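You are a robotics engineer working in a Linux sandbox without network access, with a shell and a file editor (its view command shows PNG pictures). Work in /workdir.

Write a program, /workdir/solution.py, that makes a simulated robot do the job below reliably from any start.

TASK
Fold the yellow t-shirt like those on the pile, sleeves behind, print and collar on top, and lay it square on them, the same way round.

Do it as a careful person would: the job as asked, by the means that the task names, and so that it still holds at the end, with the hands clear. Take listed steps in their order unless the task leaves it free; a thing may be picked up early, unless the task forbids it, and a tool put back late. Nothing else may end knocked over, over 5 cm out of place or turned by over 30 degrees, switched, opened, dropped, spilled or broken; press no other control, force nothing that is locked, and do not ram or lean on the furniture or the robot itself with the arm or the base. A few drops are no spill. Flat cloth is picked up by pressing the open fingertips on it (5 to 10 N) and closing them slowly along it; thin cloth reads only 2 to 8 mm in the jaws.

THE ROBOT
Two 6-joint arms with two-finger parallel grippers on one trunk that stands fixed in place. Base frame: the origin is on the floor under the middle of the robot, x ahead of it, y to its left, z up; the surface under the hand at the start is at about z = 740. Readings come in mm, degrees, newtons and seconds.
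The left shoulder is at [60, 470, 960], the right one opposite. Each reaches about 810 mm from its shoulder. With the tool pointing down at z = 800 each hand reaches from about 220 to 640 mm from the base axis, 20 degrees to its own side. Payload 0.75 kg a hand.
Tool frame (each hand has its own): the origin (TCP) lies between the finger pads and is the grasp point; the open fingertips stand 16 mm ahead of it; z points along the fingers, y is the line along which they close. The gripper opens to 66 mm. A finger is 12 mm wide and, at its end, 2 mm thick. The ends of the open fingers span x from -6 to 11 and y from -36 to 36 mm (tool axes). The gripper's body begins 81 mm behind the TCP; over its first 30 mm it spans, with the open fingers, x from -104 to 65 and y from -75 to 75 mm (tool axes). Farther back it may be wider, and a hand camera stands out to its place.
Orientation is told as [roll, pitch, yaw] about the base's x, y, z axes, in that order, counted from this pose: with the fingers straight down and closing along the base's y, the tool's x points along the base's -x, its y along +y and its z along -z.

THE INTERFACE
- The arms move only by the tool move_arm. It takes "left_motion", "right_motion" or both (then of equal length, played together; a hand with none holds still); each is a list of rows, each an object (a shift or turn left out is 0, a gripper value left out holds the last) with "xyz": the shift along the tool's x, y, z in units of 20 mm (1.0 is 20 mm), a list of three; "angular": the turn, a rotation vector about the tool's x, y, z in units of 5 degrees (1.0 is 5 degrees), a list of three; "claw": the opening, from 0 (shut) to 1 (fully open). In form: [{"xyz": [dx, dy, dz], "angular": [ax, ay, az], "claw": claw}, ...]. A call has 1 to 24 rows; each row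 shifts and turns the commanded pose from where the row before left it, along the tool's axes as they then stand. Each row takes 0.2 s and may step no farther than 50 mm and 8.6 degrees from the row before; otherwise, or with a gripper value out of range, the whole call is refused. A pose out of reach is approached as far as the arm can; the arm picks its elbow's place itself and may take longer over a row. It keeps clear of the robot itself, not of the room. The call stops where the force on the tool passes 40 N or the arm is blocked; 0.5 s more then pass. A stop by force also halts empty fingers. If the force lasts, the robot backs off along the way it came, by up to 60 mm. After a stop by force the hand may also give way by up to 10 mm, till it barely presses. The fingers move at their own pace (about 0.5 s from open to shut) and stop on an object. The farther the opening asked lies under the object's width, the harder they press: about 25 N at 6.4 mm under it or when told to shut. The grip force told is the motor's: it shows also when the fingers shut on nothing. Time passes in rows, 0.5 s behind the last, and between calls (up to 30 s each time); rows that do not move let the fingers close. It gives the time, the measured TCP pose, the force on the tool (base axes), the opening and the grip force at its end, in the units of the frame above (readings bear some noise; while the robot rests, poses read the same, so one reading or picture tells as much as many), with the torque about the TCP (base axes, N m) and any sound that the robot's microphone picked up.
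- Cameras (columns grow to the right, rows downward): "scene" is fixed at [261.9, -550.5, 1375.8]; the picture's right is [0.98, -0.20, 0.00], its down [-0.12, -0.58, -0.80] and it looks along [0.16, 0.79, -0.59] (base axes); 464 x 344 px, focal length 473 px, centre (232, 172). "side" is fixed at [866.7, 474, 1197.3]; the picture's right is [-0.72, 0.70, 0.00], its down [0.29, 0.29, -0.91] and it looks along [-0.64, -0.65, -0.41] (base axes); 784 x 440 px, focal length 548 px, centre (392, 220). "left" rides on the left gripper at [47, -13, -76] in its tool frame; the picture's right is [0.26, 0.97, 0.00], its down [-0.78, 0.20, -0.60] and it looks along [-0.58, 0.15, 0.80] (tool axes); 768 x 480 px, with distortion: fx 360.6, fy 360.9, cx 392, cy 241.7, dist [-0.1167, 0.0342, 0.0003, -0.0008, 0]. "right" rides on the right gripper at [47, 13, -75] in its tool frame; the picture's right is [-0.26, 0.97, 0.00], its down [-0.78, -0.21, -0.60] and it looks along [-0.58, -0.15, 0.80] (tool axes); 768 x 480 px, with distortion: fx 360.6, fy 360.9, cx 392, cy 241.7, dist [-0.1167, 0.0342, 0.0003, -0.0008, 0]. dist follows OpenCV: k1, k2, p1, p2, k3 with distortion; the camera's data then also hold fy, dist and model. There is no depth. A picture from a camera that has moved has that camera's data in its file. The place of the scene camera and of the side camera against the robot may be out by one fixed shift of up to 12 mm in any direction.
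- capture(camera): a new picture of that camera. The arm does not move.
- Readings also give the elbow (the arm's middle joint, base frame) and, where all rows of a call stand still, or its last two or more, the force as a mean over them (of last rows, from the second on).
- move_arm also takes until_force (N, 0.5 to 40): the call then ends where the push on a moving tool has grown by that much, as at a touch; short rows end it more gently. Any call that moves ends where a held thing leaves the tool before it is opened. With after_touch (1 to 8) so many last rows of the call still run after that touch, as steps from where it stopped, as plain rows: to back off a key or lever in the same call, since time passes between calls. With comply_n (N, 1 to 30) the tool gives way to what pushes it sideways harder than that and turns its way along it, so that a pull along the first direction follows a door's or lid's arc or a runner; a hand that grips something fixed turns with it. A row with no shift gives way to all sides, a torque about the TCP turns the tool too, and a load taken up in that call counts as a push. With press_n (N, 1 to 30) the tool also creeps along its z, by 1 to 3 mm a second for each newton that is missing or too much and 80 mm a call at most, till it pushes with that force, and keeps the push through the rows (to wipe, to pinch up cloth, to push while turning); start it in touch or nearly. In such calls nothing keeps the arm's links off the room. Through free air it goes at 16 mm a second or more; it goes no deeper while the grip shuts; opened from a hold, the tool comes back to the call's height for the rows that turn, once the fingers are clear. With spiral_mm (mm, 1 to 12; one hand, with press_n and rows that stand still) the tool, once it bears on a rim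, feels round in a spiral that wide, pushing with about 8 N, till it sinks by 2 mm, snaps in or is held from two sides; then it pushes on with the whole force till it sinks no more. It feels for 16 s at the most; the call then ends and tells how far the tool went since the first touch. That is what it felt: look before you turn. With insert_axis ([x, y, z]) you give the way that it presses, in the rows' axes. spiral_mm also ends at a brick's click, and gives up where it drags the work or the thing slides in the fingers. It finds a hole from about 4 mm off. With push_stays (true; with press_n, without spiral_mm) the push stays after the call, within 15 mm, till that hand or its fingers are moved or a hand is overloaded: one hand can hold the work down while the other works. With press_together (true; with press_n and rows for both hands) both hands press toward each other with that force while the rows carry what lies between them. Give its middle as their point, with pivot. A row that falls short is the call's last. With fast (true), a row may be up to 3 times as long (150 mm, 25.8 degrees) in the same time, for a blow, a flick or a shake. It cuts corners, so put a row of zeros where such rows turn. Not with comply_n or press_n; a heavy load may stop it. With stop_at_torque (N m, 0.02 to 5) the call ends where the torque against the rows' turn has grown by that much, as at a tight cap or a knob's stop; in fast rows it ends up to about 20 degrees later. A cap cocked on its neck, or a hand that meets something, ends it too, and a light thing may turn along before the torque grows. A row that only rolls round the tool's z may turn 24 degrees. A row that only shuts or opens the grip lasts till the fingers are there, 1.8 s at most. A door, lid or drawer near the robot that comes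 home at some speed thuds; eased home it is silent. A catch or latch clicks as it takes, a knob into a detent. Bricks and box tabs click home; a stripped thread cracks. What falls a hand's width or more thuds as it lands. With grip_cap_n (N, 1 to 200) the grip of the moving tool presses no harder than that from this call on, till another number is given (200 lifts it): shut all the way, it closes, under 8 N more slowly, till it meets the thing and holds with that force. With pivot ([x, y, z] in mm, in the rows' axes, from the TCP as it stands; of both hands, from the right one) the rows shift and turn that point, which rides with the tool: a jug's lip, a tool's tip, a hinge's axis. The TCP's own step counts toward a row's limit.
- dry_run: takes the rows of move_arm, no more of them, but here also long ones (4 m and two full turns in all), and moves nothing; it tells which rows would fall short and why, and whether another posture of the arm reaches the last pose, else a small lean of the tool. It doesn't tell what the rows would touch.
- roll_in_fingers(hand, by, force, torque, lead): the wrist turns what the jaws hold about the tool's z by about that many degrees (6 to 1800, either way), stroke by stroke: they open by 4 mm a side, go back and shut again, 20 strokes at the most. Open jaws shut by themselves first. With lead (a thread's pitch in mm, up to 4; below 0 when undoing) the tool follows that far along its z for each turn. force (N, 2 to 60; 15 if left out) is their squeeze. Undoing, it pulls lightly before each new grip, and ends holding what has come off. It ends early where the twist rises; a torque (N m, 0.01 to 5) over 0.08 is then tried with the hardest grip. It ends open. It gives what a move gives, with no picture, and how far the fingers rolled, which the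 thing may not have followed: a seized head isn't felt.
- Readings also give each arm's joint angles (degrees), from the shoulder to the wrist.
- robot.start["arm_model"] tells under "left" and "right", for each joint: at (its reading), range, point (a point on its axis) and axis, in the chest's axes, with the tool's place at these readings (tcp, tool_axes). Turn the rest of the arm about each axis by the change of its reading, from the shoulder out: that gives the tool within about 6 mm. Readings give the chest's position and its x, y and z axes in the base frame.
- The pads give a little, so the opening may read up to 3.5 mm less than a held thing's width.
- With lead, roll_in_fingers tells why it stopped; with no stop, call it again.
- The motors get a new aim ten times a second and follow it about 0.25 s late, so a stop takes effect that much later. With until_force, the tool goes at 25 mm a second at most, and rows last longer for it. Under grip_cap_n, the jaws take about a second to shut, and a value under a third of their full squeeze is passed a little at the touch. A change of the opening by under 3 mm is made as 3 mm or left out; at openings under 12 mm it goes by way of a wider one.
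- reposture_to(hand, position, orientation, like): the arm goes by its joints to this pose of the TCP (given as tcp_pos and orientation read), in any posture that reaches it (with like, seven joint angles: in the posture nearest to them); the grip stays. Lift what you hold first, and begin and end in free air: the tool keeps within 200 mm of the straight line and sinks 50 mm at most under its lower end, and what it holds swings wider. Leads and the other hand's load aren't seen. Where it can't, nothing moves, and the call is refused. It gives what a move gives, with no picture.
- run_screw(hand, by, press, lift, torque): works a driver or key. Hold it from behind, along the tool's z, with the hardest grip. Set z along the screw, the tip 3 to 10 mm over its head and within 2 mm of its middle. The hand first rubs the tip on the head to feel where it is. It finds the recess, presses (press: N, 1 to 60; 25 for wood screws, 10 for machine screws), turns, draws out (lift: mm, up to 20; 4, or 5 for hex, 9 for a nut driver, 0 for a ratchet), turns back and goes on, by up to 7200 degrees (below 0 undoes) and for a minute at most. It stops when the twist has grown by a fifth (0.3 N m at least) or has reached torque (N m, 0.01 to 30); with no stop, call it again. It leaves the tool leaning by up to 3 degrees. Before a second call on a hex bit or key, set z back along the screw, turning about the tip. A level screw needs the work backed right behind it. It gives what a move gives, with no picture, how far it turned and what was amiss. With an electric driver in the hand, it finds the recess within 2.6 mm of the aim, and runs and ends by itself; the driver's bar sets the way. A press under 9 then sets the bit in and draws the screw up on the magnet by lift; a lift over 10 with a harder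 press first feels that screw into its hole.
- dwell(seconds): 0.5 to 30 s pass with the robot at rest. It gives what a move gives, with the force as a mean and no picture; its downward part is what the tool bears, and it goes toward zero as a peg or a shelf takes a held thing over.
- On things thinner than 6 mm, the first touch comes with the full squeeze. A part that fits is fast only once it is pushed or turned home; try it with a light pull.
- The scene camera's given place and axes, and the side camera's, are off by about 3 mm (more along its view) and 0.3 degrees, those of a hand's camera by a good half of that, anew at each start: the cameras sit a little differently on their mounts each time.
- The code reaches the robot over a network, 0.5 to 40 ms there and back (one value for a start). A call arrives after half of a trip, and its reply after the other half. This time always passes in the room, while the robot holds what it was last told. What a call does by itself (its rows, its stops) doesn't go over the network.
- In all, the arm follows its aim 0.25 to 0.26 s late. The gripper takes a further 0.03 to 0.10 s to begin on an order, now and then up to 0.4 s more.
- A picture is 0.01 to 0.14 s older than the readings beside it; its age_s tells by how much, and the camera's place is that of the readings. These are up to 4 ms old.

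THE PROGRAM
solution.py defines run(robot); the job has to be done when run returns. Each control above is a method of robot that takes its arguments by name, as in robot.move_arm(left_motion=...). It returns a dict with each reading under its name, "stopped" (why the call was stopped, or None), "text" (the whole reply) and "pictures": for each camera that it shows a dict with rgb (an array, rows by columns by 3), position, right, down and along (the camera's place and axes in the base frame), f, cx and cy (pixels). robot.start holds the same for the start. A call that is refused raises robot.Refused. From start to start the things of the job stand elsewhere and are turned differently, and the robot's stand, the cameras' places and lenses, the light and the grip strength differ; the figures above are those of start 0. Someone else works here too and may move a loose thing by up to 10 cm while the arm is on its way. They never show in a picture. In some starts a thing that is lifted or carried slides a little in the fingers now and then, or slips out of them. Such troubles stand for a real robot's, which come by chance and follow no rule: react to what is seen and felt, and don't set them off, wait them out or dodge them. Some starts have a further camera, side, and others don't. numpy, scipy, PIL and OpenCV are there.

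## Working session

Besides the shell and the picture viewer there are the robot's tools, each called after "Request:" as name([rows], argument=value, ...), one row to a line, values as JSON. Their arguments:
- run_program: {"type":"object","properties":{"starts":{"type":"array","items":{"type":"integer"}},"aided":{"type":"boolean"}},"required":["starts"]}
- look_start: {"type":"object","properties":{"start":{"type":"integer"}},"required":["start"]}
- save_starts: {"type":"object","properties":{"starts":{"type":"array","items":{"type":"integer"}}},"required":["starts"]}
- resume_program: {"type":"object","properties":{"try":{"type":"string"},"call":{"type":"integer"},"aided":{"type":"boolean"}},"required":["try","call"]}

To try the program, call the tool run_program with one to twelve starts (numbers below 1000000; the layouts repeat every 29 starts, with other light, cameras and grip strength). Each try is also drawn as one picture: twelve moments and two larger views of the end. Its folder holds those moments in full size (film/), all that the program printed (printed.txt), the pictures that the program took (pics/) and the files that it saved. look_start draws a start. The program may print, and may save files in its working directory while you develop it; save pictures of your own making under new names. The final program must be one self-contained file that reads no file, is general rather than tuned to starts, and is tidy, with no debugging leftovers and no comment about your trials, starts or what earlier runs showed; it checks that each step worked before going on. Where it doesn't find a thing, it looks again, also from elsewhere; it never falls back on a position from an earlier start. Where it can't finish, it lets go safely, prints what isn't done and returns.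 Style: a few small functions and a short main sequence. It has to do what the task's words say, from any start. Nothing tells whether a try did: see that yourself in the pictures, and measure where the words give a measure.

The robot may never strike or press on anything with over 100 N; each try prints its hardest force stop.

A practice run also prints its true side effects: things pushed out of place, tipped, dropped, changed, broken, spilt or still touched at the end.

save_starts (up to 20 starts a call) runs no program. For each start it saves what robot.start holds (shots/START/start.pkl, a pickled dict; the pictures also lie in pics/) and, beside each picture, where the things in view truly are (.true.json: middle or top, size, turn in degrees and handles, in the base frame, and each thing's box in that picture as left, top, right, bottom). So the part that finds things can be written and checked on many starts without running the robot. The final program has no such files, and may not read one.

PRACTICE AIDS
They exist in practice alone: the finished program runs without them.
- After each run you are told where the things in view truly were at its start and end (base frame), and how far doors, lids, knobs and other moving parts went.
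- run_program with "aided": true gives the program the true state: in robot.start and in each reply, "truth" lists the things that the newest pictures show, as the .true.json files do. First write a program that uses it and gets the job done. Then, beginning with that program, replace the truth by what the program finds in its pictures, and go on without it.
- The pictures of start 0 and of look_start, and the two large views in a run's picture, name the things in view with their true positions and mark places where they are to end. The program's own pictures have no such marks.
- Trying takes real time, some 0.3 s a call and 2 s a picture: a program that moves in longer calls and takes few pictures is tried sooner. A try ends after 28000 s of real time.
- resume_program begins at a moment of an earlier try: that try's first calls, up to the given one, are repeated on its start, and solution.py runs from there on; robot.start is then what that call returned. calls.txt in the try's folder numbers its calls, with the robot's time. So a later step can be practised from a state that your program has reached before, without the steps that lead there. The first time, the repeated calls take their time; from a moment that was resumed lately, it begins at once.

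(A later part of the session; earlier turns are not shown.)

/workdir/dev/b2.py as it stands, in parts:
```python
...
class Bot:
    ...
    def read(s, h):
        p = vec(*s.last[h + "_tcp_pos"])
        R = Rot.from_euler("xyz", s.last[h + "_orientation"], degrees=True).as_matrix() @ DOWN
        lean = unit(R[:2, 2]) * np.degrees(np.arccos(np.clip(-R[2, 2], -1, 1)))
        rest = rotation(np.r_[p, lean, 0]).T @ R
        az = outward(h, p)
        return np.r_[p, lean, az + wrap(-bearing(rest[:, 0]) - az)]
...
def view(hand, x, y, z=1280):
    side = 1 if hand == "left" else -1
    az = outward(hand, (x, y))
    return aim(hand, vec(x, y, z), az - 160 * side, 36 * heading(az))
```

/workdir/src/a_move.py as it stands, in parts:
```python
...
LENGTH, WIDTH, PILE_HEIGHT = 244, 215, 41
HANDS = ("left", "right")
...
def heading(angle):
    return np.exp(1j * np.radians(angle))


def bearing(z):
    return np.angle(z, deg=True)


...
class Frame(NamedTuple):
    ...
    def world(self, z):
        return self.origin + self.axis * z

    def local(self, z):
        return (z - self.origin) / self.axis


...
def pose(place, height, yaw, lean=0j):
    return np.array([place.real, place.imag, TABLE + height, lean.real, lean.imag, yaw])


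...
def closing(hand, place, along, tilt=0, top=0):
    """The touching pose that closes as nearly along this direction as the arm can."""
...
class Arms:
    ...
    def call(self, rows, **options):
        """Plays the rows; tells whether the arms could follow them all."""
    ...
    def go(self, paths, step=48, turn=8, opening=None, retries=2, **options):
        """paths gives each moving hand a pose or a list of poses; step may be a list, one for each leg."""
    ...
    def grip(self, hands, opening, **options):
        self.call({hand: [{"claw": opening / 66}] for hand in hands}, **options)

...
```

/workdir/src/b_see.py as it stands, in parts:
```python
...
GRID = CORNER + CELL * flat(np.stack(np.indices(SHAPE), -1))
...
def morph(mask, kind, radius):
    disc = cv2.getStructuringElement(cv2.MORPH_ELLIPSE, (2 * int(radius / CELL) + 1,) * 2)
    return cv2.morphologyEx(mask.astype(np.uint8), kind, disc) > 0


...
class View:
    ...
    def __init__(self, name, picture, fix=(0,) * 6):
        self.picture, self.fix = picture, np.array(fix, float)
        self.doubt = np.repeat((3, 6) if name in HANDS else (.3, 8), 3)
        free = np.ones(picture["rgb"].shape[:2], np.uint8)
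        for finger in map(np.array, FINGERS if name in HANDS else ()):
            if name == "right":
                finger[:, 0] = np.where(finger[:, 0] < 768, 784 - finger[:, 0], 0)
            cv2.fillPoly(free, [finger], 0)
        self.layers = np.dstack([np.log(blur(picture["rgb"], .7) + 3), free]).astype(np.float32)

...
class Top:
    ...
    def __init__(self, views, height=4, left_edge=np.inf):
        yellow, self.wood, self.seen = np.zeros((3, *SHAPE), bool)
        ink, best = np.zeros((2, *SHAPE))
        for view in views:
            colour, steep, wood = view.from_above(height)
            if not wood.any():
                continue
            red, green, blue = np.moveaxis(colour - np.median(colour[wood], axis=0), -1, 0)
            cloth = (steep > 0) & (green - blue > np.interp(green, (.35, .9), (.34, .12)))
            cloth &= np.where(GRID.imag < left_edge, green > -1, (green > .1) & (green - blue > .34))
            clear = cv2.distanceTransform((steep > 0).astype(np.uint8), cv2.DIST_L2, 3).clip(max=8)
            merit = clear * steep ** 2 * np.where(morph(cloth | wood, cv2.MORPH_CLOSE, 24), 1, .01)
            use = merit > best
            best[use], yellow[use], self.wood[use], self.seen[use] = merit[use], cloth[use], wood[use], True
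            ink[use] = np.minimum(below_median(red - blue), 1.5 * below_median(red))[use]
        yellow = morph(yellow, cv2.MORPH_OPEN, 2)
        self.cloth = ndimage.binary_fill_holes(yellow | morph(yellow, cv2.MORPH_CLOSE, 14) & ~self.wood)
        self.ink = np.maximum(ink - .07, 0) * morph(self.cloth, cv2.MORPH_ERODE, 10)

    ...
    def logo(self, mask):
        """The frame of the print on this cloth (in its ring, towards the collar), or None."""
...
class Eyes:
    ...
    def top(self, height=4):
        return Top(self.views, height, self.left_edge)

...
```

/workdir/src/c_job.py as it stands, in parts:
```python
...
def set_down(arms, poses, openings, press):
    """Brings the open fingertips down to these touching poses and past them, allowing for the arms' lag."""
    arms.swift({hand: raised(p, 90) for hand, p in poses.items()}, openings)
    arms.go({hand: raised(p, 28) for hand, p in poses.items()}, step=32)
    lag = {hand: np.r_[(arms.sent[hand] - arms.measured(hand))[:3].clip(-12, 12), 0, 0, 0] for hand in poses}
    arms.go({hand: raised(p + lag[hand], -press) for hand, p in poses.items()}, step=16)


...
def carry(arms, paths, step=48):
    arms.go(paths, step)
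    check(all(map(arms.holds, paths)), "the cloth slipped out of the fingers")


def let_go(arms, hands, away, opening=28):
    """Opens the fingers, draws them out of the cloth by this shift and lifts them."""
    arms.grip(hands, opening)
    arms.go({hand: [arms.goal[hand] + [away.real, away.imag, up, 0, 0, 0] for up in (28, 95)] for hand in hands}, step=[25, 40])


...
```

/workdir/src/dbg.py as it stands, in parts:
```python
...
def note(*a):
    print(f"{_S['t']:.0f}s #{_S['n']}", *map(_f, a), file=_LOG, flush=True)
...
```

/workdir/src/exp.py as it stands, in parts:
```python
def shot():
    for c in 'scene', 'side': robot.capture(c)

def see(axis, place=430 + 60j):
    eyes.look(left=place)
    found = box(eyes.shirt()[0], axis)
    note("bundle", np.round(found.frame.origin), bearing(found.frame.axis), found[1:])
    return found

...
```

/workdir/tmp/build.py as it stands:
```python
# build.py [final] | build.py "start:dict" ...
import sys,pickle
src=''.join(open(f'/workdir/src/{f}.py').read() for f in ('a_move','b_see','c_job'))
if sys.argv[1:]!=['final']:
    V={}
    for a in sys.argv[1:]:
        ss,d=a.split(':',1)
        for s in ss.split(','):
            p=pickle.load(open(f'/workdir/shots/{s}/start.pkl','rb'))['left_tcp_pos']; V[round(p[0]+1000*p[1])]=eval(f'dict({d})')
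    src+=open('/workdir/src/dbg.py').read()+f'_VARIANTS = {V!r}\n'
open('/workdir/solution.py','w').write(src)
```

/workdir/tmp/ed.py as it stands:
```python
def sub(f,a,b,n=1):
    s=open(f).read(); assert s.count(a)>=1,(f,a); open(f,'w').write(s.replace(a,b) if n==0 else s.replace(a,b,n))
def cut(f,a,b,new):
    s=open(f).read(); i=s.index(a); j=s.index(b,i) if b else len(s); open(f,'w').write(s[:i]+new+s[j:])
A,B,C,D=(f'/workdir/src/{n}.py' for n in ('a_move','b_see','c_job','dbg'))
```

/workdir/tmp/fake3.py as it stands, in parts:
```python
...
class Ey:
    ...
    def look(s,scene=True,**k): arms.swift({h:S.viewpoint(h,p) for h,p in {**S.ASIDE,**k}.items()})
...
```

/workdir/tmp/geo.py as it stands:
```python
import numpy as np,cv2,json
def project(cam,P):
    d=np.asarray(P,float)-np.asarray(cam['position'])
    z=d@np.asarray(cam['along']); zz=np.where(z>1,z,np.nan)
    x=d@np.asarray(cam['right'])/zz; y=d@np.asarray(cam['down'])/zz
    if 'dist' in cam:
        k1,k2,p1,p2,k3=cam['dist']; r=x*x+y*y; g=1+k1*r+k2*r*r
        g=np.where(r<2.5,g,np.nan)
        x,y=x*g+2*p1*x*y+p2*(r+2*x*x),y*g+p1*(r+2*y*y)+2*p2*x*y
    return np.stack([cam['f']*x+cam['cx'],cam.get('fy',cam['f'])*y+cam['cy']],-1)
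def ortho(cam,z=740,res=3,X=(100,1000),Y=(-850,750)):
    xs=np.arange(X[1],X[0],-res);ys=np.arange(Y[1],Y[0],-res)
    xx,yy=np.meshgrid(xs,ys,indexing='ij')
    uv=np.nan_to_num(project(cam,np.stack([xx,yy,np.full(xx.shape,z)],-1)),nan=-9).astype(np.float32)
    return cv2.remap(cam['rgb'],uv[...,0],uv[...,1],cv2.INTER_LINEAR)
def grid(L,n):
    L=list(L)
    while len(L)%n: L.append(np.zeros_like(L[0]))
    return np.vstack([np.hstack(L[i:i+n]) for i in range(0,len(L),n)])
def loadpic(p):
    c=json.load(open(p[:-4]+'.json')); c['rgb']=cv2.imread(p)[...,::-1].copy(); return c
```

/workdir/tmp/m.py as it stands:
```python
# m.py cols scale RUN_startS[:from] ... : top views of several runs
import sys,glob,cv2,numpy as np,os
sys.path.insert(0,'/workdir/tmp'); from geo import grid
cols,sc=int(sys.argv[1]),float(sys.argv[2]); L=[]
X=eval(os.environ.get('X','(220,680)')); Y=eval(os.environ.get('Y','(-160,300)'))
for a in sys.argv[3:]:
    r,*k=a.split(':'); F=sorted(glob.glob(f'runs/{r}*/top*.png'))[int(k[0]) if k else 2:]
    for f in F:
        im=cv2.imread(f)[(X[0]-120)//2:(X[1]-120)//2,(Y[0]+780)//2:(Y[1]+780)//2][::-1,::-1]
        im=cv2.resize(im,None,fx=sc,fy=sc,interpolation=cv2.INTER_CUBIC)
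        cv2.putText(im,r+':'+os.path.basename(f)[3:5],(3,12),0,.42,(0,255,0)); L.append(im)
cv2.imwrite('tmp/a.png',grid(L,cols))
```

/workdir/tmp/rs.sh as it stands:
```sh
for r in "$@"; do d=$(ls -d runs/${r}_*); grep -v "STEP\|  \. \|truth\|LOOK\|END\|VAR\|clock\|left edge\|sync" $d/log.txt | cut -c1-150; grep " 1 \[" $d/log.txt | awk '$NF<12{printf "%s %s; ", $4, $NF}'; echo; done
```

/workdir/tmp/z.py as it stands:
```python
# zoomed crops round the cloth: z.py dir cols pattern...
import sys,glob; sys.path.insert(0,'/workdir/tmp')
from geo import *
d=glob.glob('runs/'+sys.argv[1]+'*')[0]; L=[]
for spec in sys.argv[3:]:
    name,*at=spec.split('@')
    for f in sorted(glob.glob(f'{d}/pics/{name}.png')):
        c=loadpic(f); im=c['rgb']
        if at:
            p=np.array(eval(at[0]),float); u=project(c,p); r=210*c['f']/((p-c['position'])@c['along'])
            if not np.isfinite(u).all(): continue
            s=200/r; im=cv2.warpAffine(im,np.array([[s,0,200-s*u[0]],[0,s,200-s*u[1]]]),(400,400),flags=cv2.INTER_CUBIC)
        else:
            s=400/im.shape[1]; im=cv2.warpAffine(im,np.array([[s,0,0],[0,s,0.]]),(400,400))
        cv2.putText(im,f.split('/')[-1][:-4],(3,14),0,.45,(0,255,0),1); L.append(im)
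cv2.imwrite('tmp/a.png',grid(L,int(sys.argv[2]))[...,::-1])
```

View /workdir/tmp/a.png

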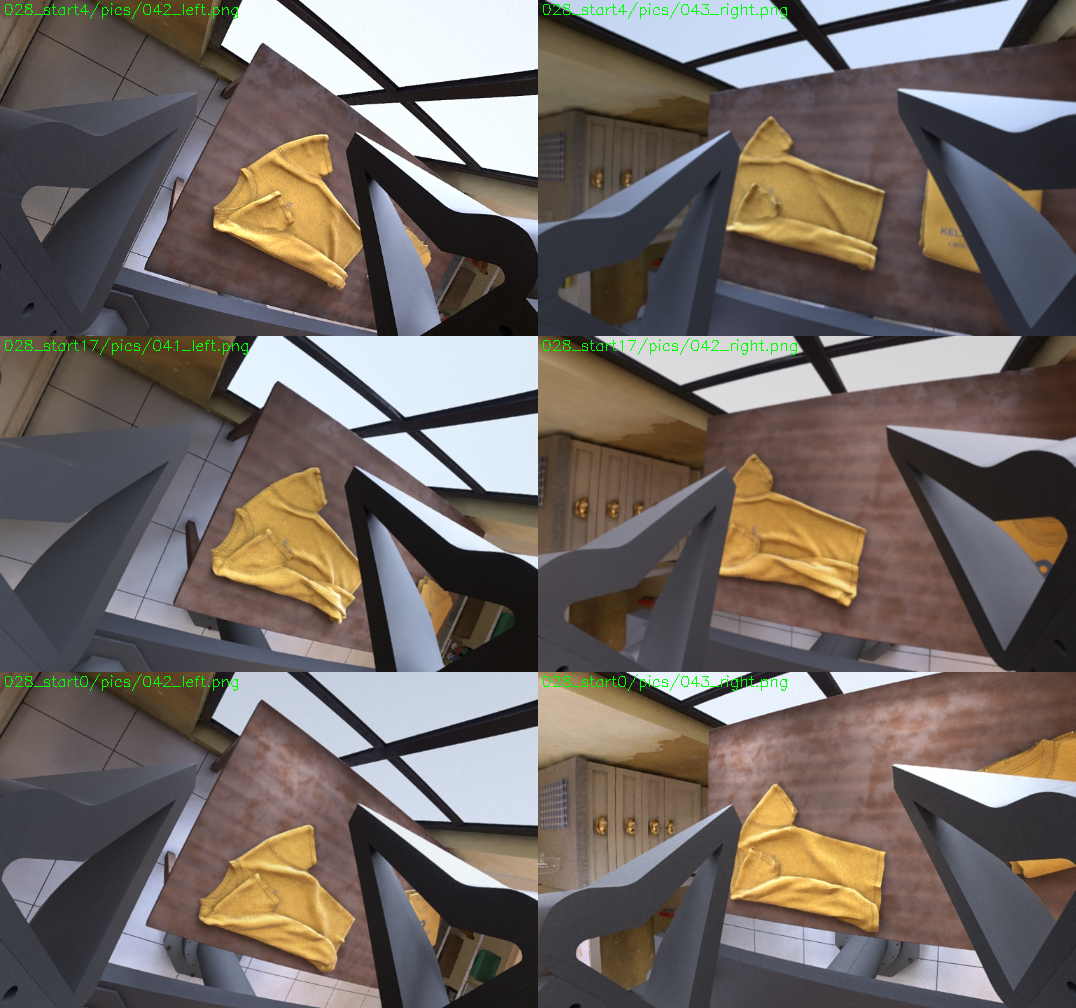

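```bash
cd /workdir; python3 - <<'E'
exec(open('/workdir/tmp/ed.py').read())
sub(B,"""            merit = clear * steep ** 2 * np.where(morph(cloth | wood, cv2.MORPH_CLOSE, 24), 1, .01)
""","""            merit = clear * steep ** 2 * view.trust
            for gap, share in (4, .2), (24, .01):
                merit *= np.where(morph(cloth | wood, cv2.MORPH_CLOSE, gap), 1, share)
""")
sub(B,"""        free = np.ones(""","""        self.trust = 1 if name in HANDS else .3
        free = np.ones(""")
E
cat >> src/exp.py <<'E'

def grab(at, inward, top=0, opening=60, roll=10, push=0, hand="right"):
    p = closing(hand, at, inward, 0, top)
    drop = opening / 2 * np.sin(np.radians(roll))
    p = p + [0, 0, drop, roll * inward.real, roll * inward.imag, 0]
    p[:2] -= 16 * np.sin(np.radians(roll)) * np.array([inward.real, inward.imag])
    set_down(arms, {hand: p}, {hand: opening}, 3)
    if roll or push:
        end = arms.goal[hand] + [push * inward.real, push * inward.imag, -drop, 0, 0, 0]
        rows = arms.rows({hand: (arms.goal[hand], end)}, np.hypot(push, drop) / 3.5, 8)[hand]
        arms.call({hand: [dict(r, claw=(opening - (opening - 16) * (i + 1) / len(rows)) / 66) for i, r in enumerate(rows)]}, grip_cap_n=25)
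    arms.grip([hand], 0, grip_cap_n=25)
    return p[5]

def onpile():
    eyes.look(right=eyes.pile.frame.origin); shot()
    seen = eyes.top(PILE_HEIGHT + 10).logo(abs(GRID - eyes.pile.frame.origin) < 190)
    if seen: note("logo", np.round(eyes.pile.frame.local(seen.origin)), bearing(seen.axis / eyes.pile.frame.axis))

def tug(z, d, dist, opening=50):
    pile = eyes.pile.frame; out = pile.axis * heading(d); at = pile.world(z)
    yaw = grab(at, -out, PILE_HEIGHT, opening, 0)
    arms.go({"right": [pose(at + k * dist * out, h, yaw, -10 * k * out) for k, h in ((0, 78), (.6, 80), (1, 70))]}, 20)
    let_go(arms, ["right"], 22 * out, 34)

def X1(way, deep=20, roll=10, push=10, u=0):
    b = see(1, 480 + 0j); pile, across = eyes.pile.frame, 1j * b.frame.axis
    note("pile", pile.origin, bearing(pile.axis), np.round(pile.local(b.frame.origin)))
    at = b.frame.world(complex(u, deep - b.width / 2))
    yaw = grab(at, across, 0, 66, roll, push) + bearing(pile.axis / b.frame.axis)
    end, back = pile.world(complex(u, deep + push + 8 - WIDTH / 2)), 1j * pile.axis
    path = [pose(end + before * back, height, yaw, lean * back) for before, height, lean in way]
    carry(arms, {"right": path[:4]}, 30); shot()
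    carry(arms, {"right": path[4:]}, 30)
    let_go(arms, ["right"], -30 * back, 36)
    onpile()
E
python3 tmp/build.py; python3 - <<'E'
import sys,glob,numpy as np,cv2
sys.path.insert(0,'/workdir'); sys.path.insert(0,'/workdir/tmp')
E
cat tmp/fake3.py; echo 'X1(LATE); tug(-92-62j,-135,40); onpile(); tug(90-62j,-45,35); onpile() # 044_start19' > tmp/queue.txt; python3 tmp/fake3.py "X1(LATE); tug(-92-62j,-135,40); onpile(); tug(90-62j,-45,35); onpile()"; grep -v "  \. " tmp/f/log.txt | cut -c1-140 | tail -12; cat tmp/queue.txt
```

```text
# dry check of an experiment line: fake3.py "E1()"
import sys; line=sys.argv[1]; sys.argv=['', '24','590-310j','12']
src=open('/workdir/tmp/fake2.py').read(); src=src[:src.index('class R:')]+src[src.index('class R:'):].split('\nS.run')[0].split('\nr=R')[0]
exec(src)
S.nudge=nd
r=R(); r.capture=lambda c=None,camera=None:{}
class Ey:
    pile=S.Box(PILE,233,210,0); f=S.Frame(435+156j,S.heading(88)); L=470
    def look(s,scene=True,**k): arms.swift({h:S.viewpoint(h,p) for h,p in {**S.ASIDE,**k}.items()})
    def shirt(s):
        z=s.f.local(S.GRID); return (abs(z.real)<s.L/2)&(abs(z.imag)<108),0
ey=Ey(); rb=S._Robot(r); arms=S.Arms(rb)
S.__dict__.update(arms=arms,eyes=ey,robot=rb); exec(open('/workdir/src/exp.py').read(),S.__dict__)
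h0=S.hem
def hem(*a,**k): h0(*a,**k); ey.f=S.Frame(420+70j,S.heading(86)); ey.L=235
S.hem=hem
h2=S.hem2
def hem2(*a,**k): h2(*a,**k); ey.f=S.Frame(420+70j,S.heading(86)); ey.L=235
S.hem2=hem2
def nudge(a,h,p,sh,t,top=0): nd(a,h,p,sh,t,top); ey.f=S.Frame(ey.f.origin+sh,ey.f.axis*S.heading(.75*t))
S.nudge=nudge
exec(line,S.__dict__); print('ok',r.t)
2s #1 bundle (435+156j) -2.0 (214.6 468.7 0.5)
2s #1 pile (590-310j) 12.0 (-55+488j)
X1(LATE); tug(-92-62j,-135,40); onpile(); tug(90-62j,-45,35); onpile() # 044_start19Traceback (most recent call last):
  File "/workdir/tmp/fake3.py", line 22, in <module>
    exec(line,S.__dict__); print('ok',r.t)
    ~~~~^^^^^^^^^^^^^^^^^
  File "<string>", line 1, in <module>
  File "<string>", line 199, in X1
  File "<string>", line 180, in onpile
AttributeError: 'Ey' object has no attribute 'top'
```

Request:
resume_program(try="044_start19", call=103)

```text
start 19: the program ran to its end; ended at 213 s after 48 calls; force stops 0; side effects: none; picture: runs/045_start19/film.png
truly, at the start (base frame, mm): yellow t-shirt middle [471.0, 334.0, 777.0], its own corners (two of the hem, then the upper outer ends) [[444.0, 373.0, 741.0], [482.0, 339.0, 742.0], [451.0, 230.0, 741.0], [449.0, 298.0, 741.0]], the middle of its top edge [465.0, 301.0, 801.0], 16% lying open; folded yellow t-shirt middle [583.0, -320.0, 771.0], turned -78.0 degrees; folded yellow t-shirt middle [594.0, -307.0, 750.0], turned -81.0 degrees
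truly, at the end (base frame, mm): yellow t-shirt middle [558.0, -269.0, 787.0], its own corners (two of the hem, then the upper outer ends) [[595.0, -88.0, 742.0], [639.0, -327.0, 784.0], [594.0, -251.0, 798.0], [582.0, -210.0, 789.0]], the middle of its top edge [673.0, -261.0, 783.0], 32% lying open
```

```bash
cd /workdir; sh tmp/rs.sh 045; X='(340,760)' Y='(-500,100)' python3 tmp/m.py 4 1.2 045:-4; cp tmp/a.png tmp/b.png; ls runs/045_start19/pics | grep -v json | tr '\n' ' '; python3 tmp/z.py 045_start19 4 '*_side@560,-250,790' ; python3 - <<'E'
import cv2,numpy as np
a,b=cv2.imread('/workdir/tmp/a.png'),cv2.imread('/workdir/tmp/b.png'); w=max(a.shape[1],b.shape[1])
cv2.imwrite('/workdir/tmp/a.png',np.vstack([np.pad(x,((0,0),(0,w-x.shape[1]),(0,0))) for x in (b,a)]))
E
```

```text
0s #2 EXP X1(LATE); tug(-92-62j,-135,40); onpile(); tug(90-62j,-45,35); onpile() # 044_start19
166s #8 bundle (501-44j) 11.5 (243.0 249.2 9.5)
166s #8 pile (577.0284389341235-319.6784763788133j) 10.0 (-27+284j)
184s #24 logo (7+40j) -8.0
201s #36 logo (4+40j) -12.4
212s #48 logo (7+38j) -6.8
right 5.0; right 0.0; right 0.0; 
128_scene.png 129_scene.png 130_side.png 132_left.png 133_right.png 135_left.png 136_scene.png 144_scene.png 145_side.png 150_right.png 151_scene.png 152_scene.png 153_side.png 163_right.png 164_scene.png 165_scene.png 166_side.png 176_right.png 177_scene.png 178_scene.png 179_side.png 
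```

View /workdir/tmp/a.png

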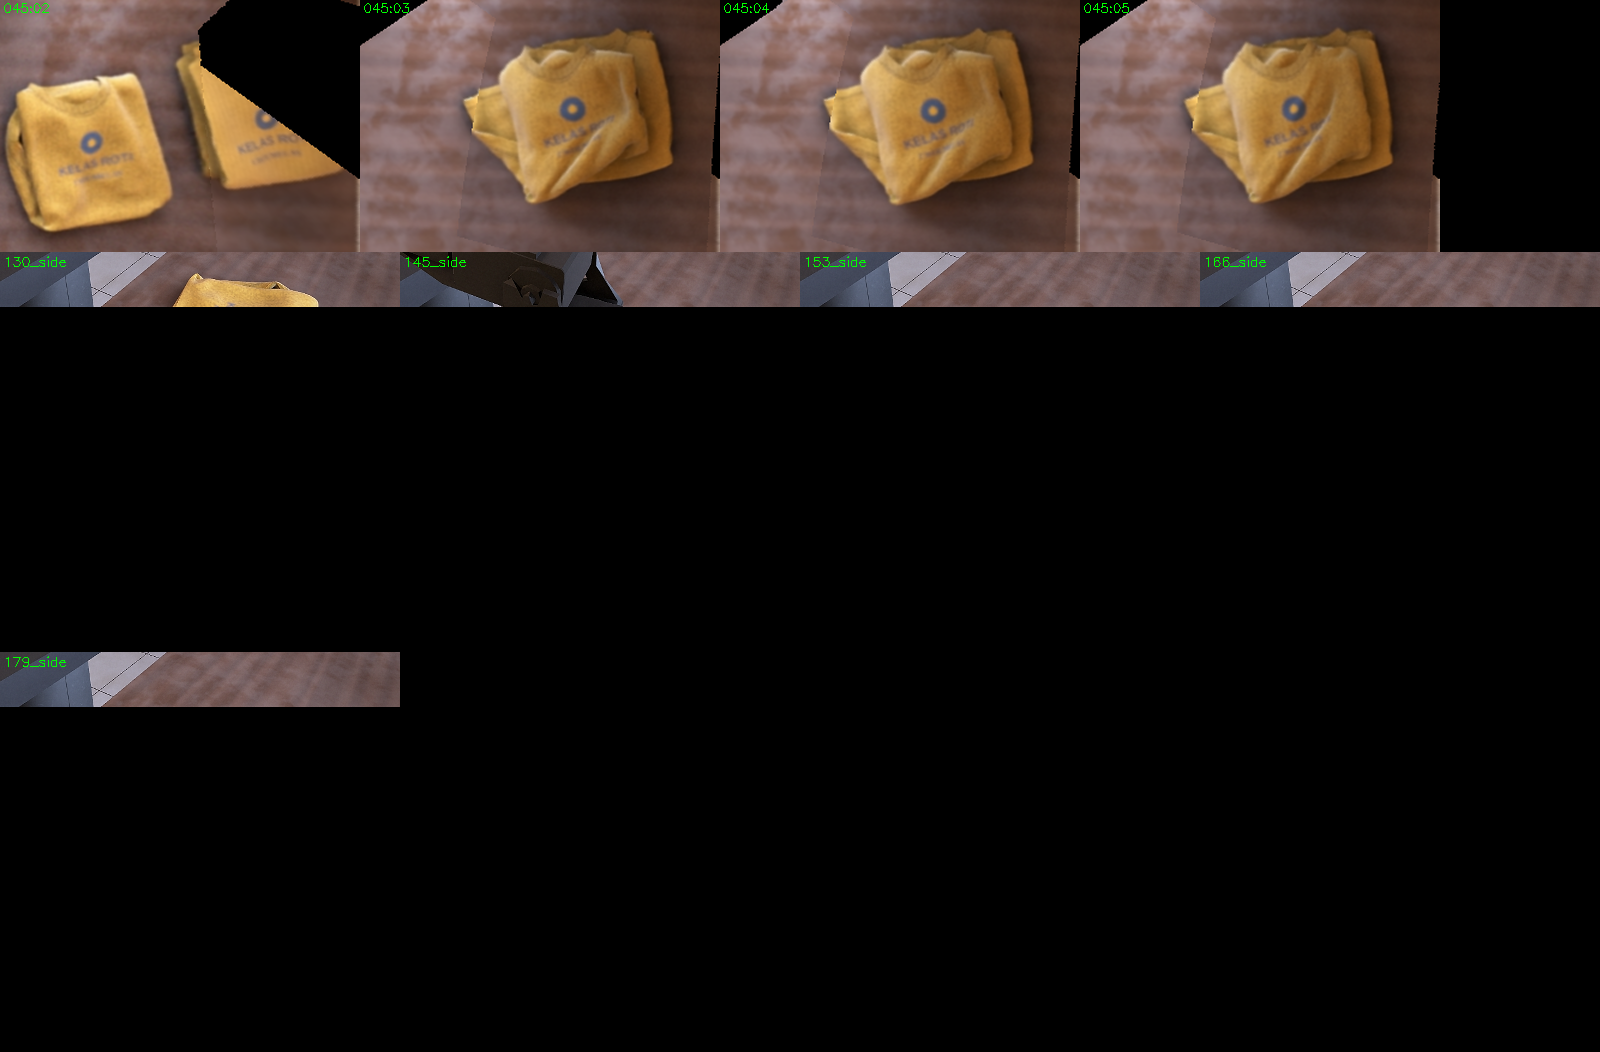

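```bash
cd /workdir; python3 - <<'E'
import json,glob,numpy as np,pickle
R=[]
for s in range(29):
    T=[]
    for f in glob.glob(f'shots/{s}/pics/*.true.json'):
        j=json.load(open(f)); j=j if isinstance(j,list) else j.get('things',j)
        t=[t for t in j if 'folded' in t['name']]
        if len(t)>len(T): T=t
    T.sort(key=lambda t:-t['centre'][2])
    if s==0: print(T[0])
    print(s,[(t['centre'][:2],round([v for k,v in t.items() if 'turn' in k or 'yaw' in k][0]+90)) for t in T])
    if T: R.append((s,complex(*T[0]['centre'][:2]),[v for k,v in T[0].items() if 'turn' in k or 'yaw' in k][0]+90))
pickle.dump(R,open('tmp/piles.pkl','wb'))
E
```

```text
Traceback (most recent call last):
  File "<stdin>", line 10, in <module>
IndexError: list index out of range
```

```bash
cd /workdir; ls shots/0 shots/0/pics; cat shots/0/pics/*scene*.true.json | tr -d ' \n' | cut -c1-900
```

```text
shots/0:
pics
start.pkl

shots/0/pics:
000_left.json
000_left.png
000_left.true.json
000_right.json
000_right.png
000_right.true.json
000_scene.json
000_scene.png
000_scene.true.json
000_side.json
000_side.png
000_side.true.json
{"time_s":0.0,"things":[{"name":"yellowt-shirt","centre":[474.0,209.0,777.0],"corners":[[386.0,177.0,775.0],[493.0,101.0,749.0],[586.0,217.0,755.0],[417.0,285.0,795.0]],"top_z":847.0,"own_corners":[[443.0,243.0,741.0],[484.0,215.0,742.0],[469.0,103.0,741.0],[457.0,170.0,741.0]],"lies_open":0.16,"neck":[473.0,175.0,801.0],"box":[209,141,308,224]}]}
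```

```bash
cd /workdir; cat > tmp/pl.py <<'E'
import json,glob,numpy as np,pickle,re
R=[]
for s in range(29):
    T=[]
    for f in glob.glob(f'shots/{s}/pics/*.true.json'):
        t=[t for t in json.load(open(f))['things'] if 'folded' in t['name']]
        if len(t)>len(T): T=t
    T.sort(key=lambda t:-t['centre'][2])
    if T and not R: print(T[0])
    yaw=lambda t:[v for k,v in t.items() if 'turn' in k or 'yaw' in k][0]
    print(s,[(t['centre'][:2],round((yaw(t)+180)%180-90)) for t in T])
    if T: R.append((s,complex(*T[0]['centre'][:2]),(yaw(T[0])+180)%180-90))
pickle.dump(R,open('tmp/piles.pkl','wb'))
E
python3 tmp/pl.py
```

```text
0 []
{'name': 'folded yellow t-shirt', 'centre': [492.0, -262.0, 771.0], 'size': [215.0, 244.0, 21.0], 'yaw': -58.0, 'tilt': 0, 'foot_top_z': [761.0, 781.0], 'box': [342, 215, 473, 257]}
1 [([492.0, -262.0], 32), ([497.0, -253.0], 29)]
2 []
3 [([426.0, -431.0], 22), ([434.0, -420.0], 19)]
4 [([437.0, -351.0], -7), ([446.0, -355.0], -10)]
5 [([460.0, -322.0], 11), ([471.0, -310.0], 8)]
6 [([537.0, -403.0], 16)]
7 [([431.0, -416.0], -12), ([440.0, -419.0], -15)]
8 [([411.0, -285.0], 2), ([420.0, -280.0], 0)]
9 [([513.0, -432.0], -20), ([523.0, -430.0], -23)]
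10 [([405.0, -290.0], -8), ([415.0, -295.0], -11)]
11 [([473.0, -420.0], -14), ([483.0, -421.0], -17)]
12 [([402.0, -358.0], -9), ([411.0, -363.0], -12)]
13 [([409.0, -280.0], -19), ([419.0, -279.0], -22)]
14 [([397.0, -355.0], -5), ([406.0, -357.0], -7)]
15 [([519.0, -358.0], 2), ([528.0, -353.0], -1)]
16 [([408.0, -287.0], 17), ([417.0, -274.0], 15)]
17 []
18 [([463.0, -450.0], -27), ([473.0, -446.0], -30)]
19 [([583.0, -320.0], 12), ([594.0, -307.0], 9)]
20 [([385.0, -280.0], 12), ([396.0, -267.0], 9)]
21 [([441.0, -382.0], -13), ([451.0, -385.0], -15)]
22 [([416.0, -482.0], 30), ([422.0, -474.0], 28)]
23 []
24 [([432.0, -327.0], 15), ([442.0, -314.0], 13)]
25 [([390.0, -218.0], -7), ([399.0, -221.0], -10)]
26 [([409.0, -447.0], 20), ([418.0, -435.0], 18)]
27 [([439.0, -492.0], 20), ([448.0, -480.0], 17)]
28 [([549.0, -396.0], 25), ([556.0, -388.0], 22)]
```

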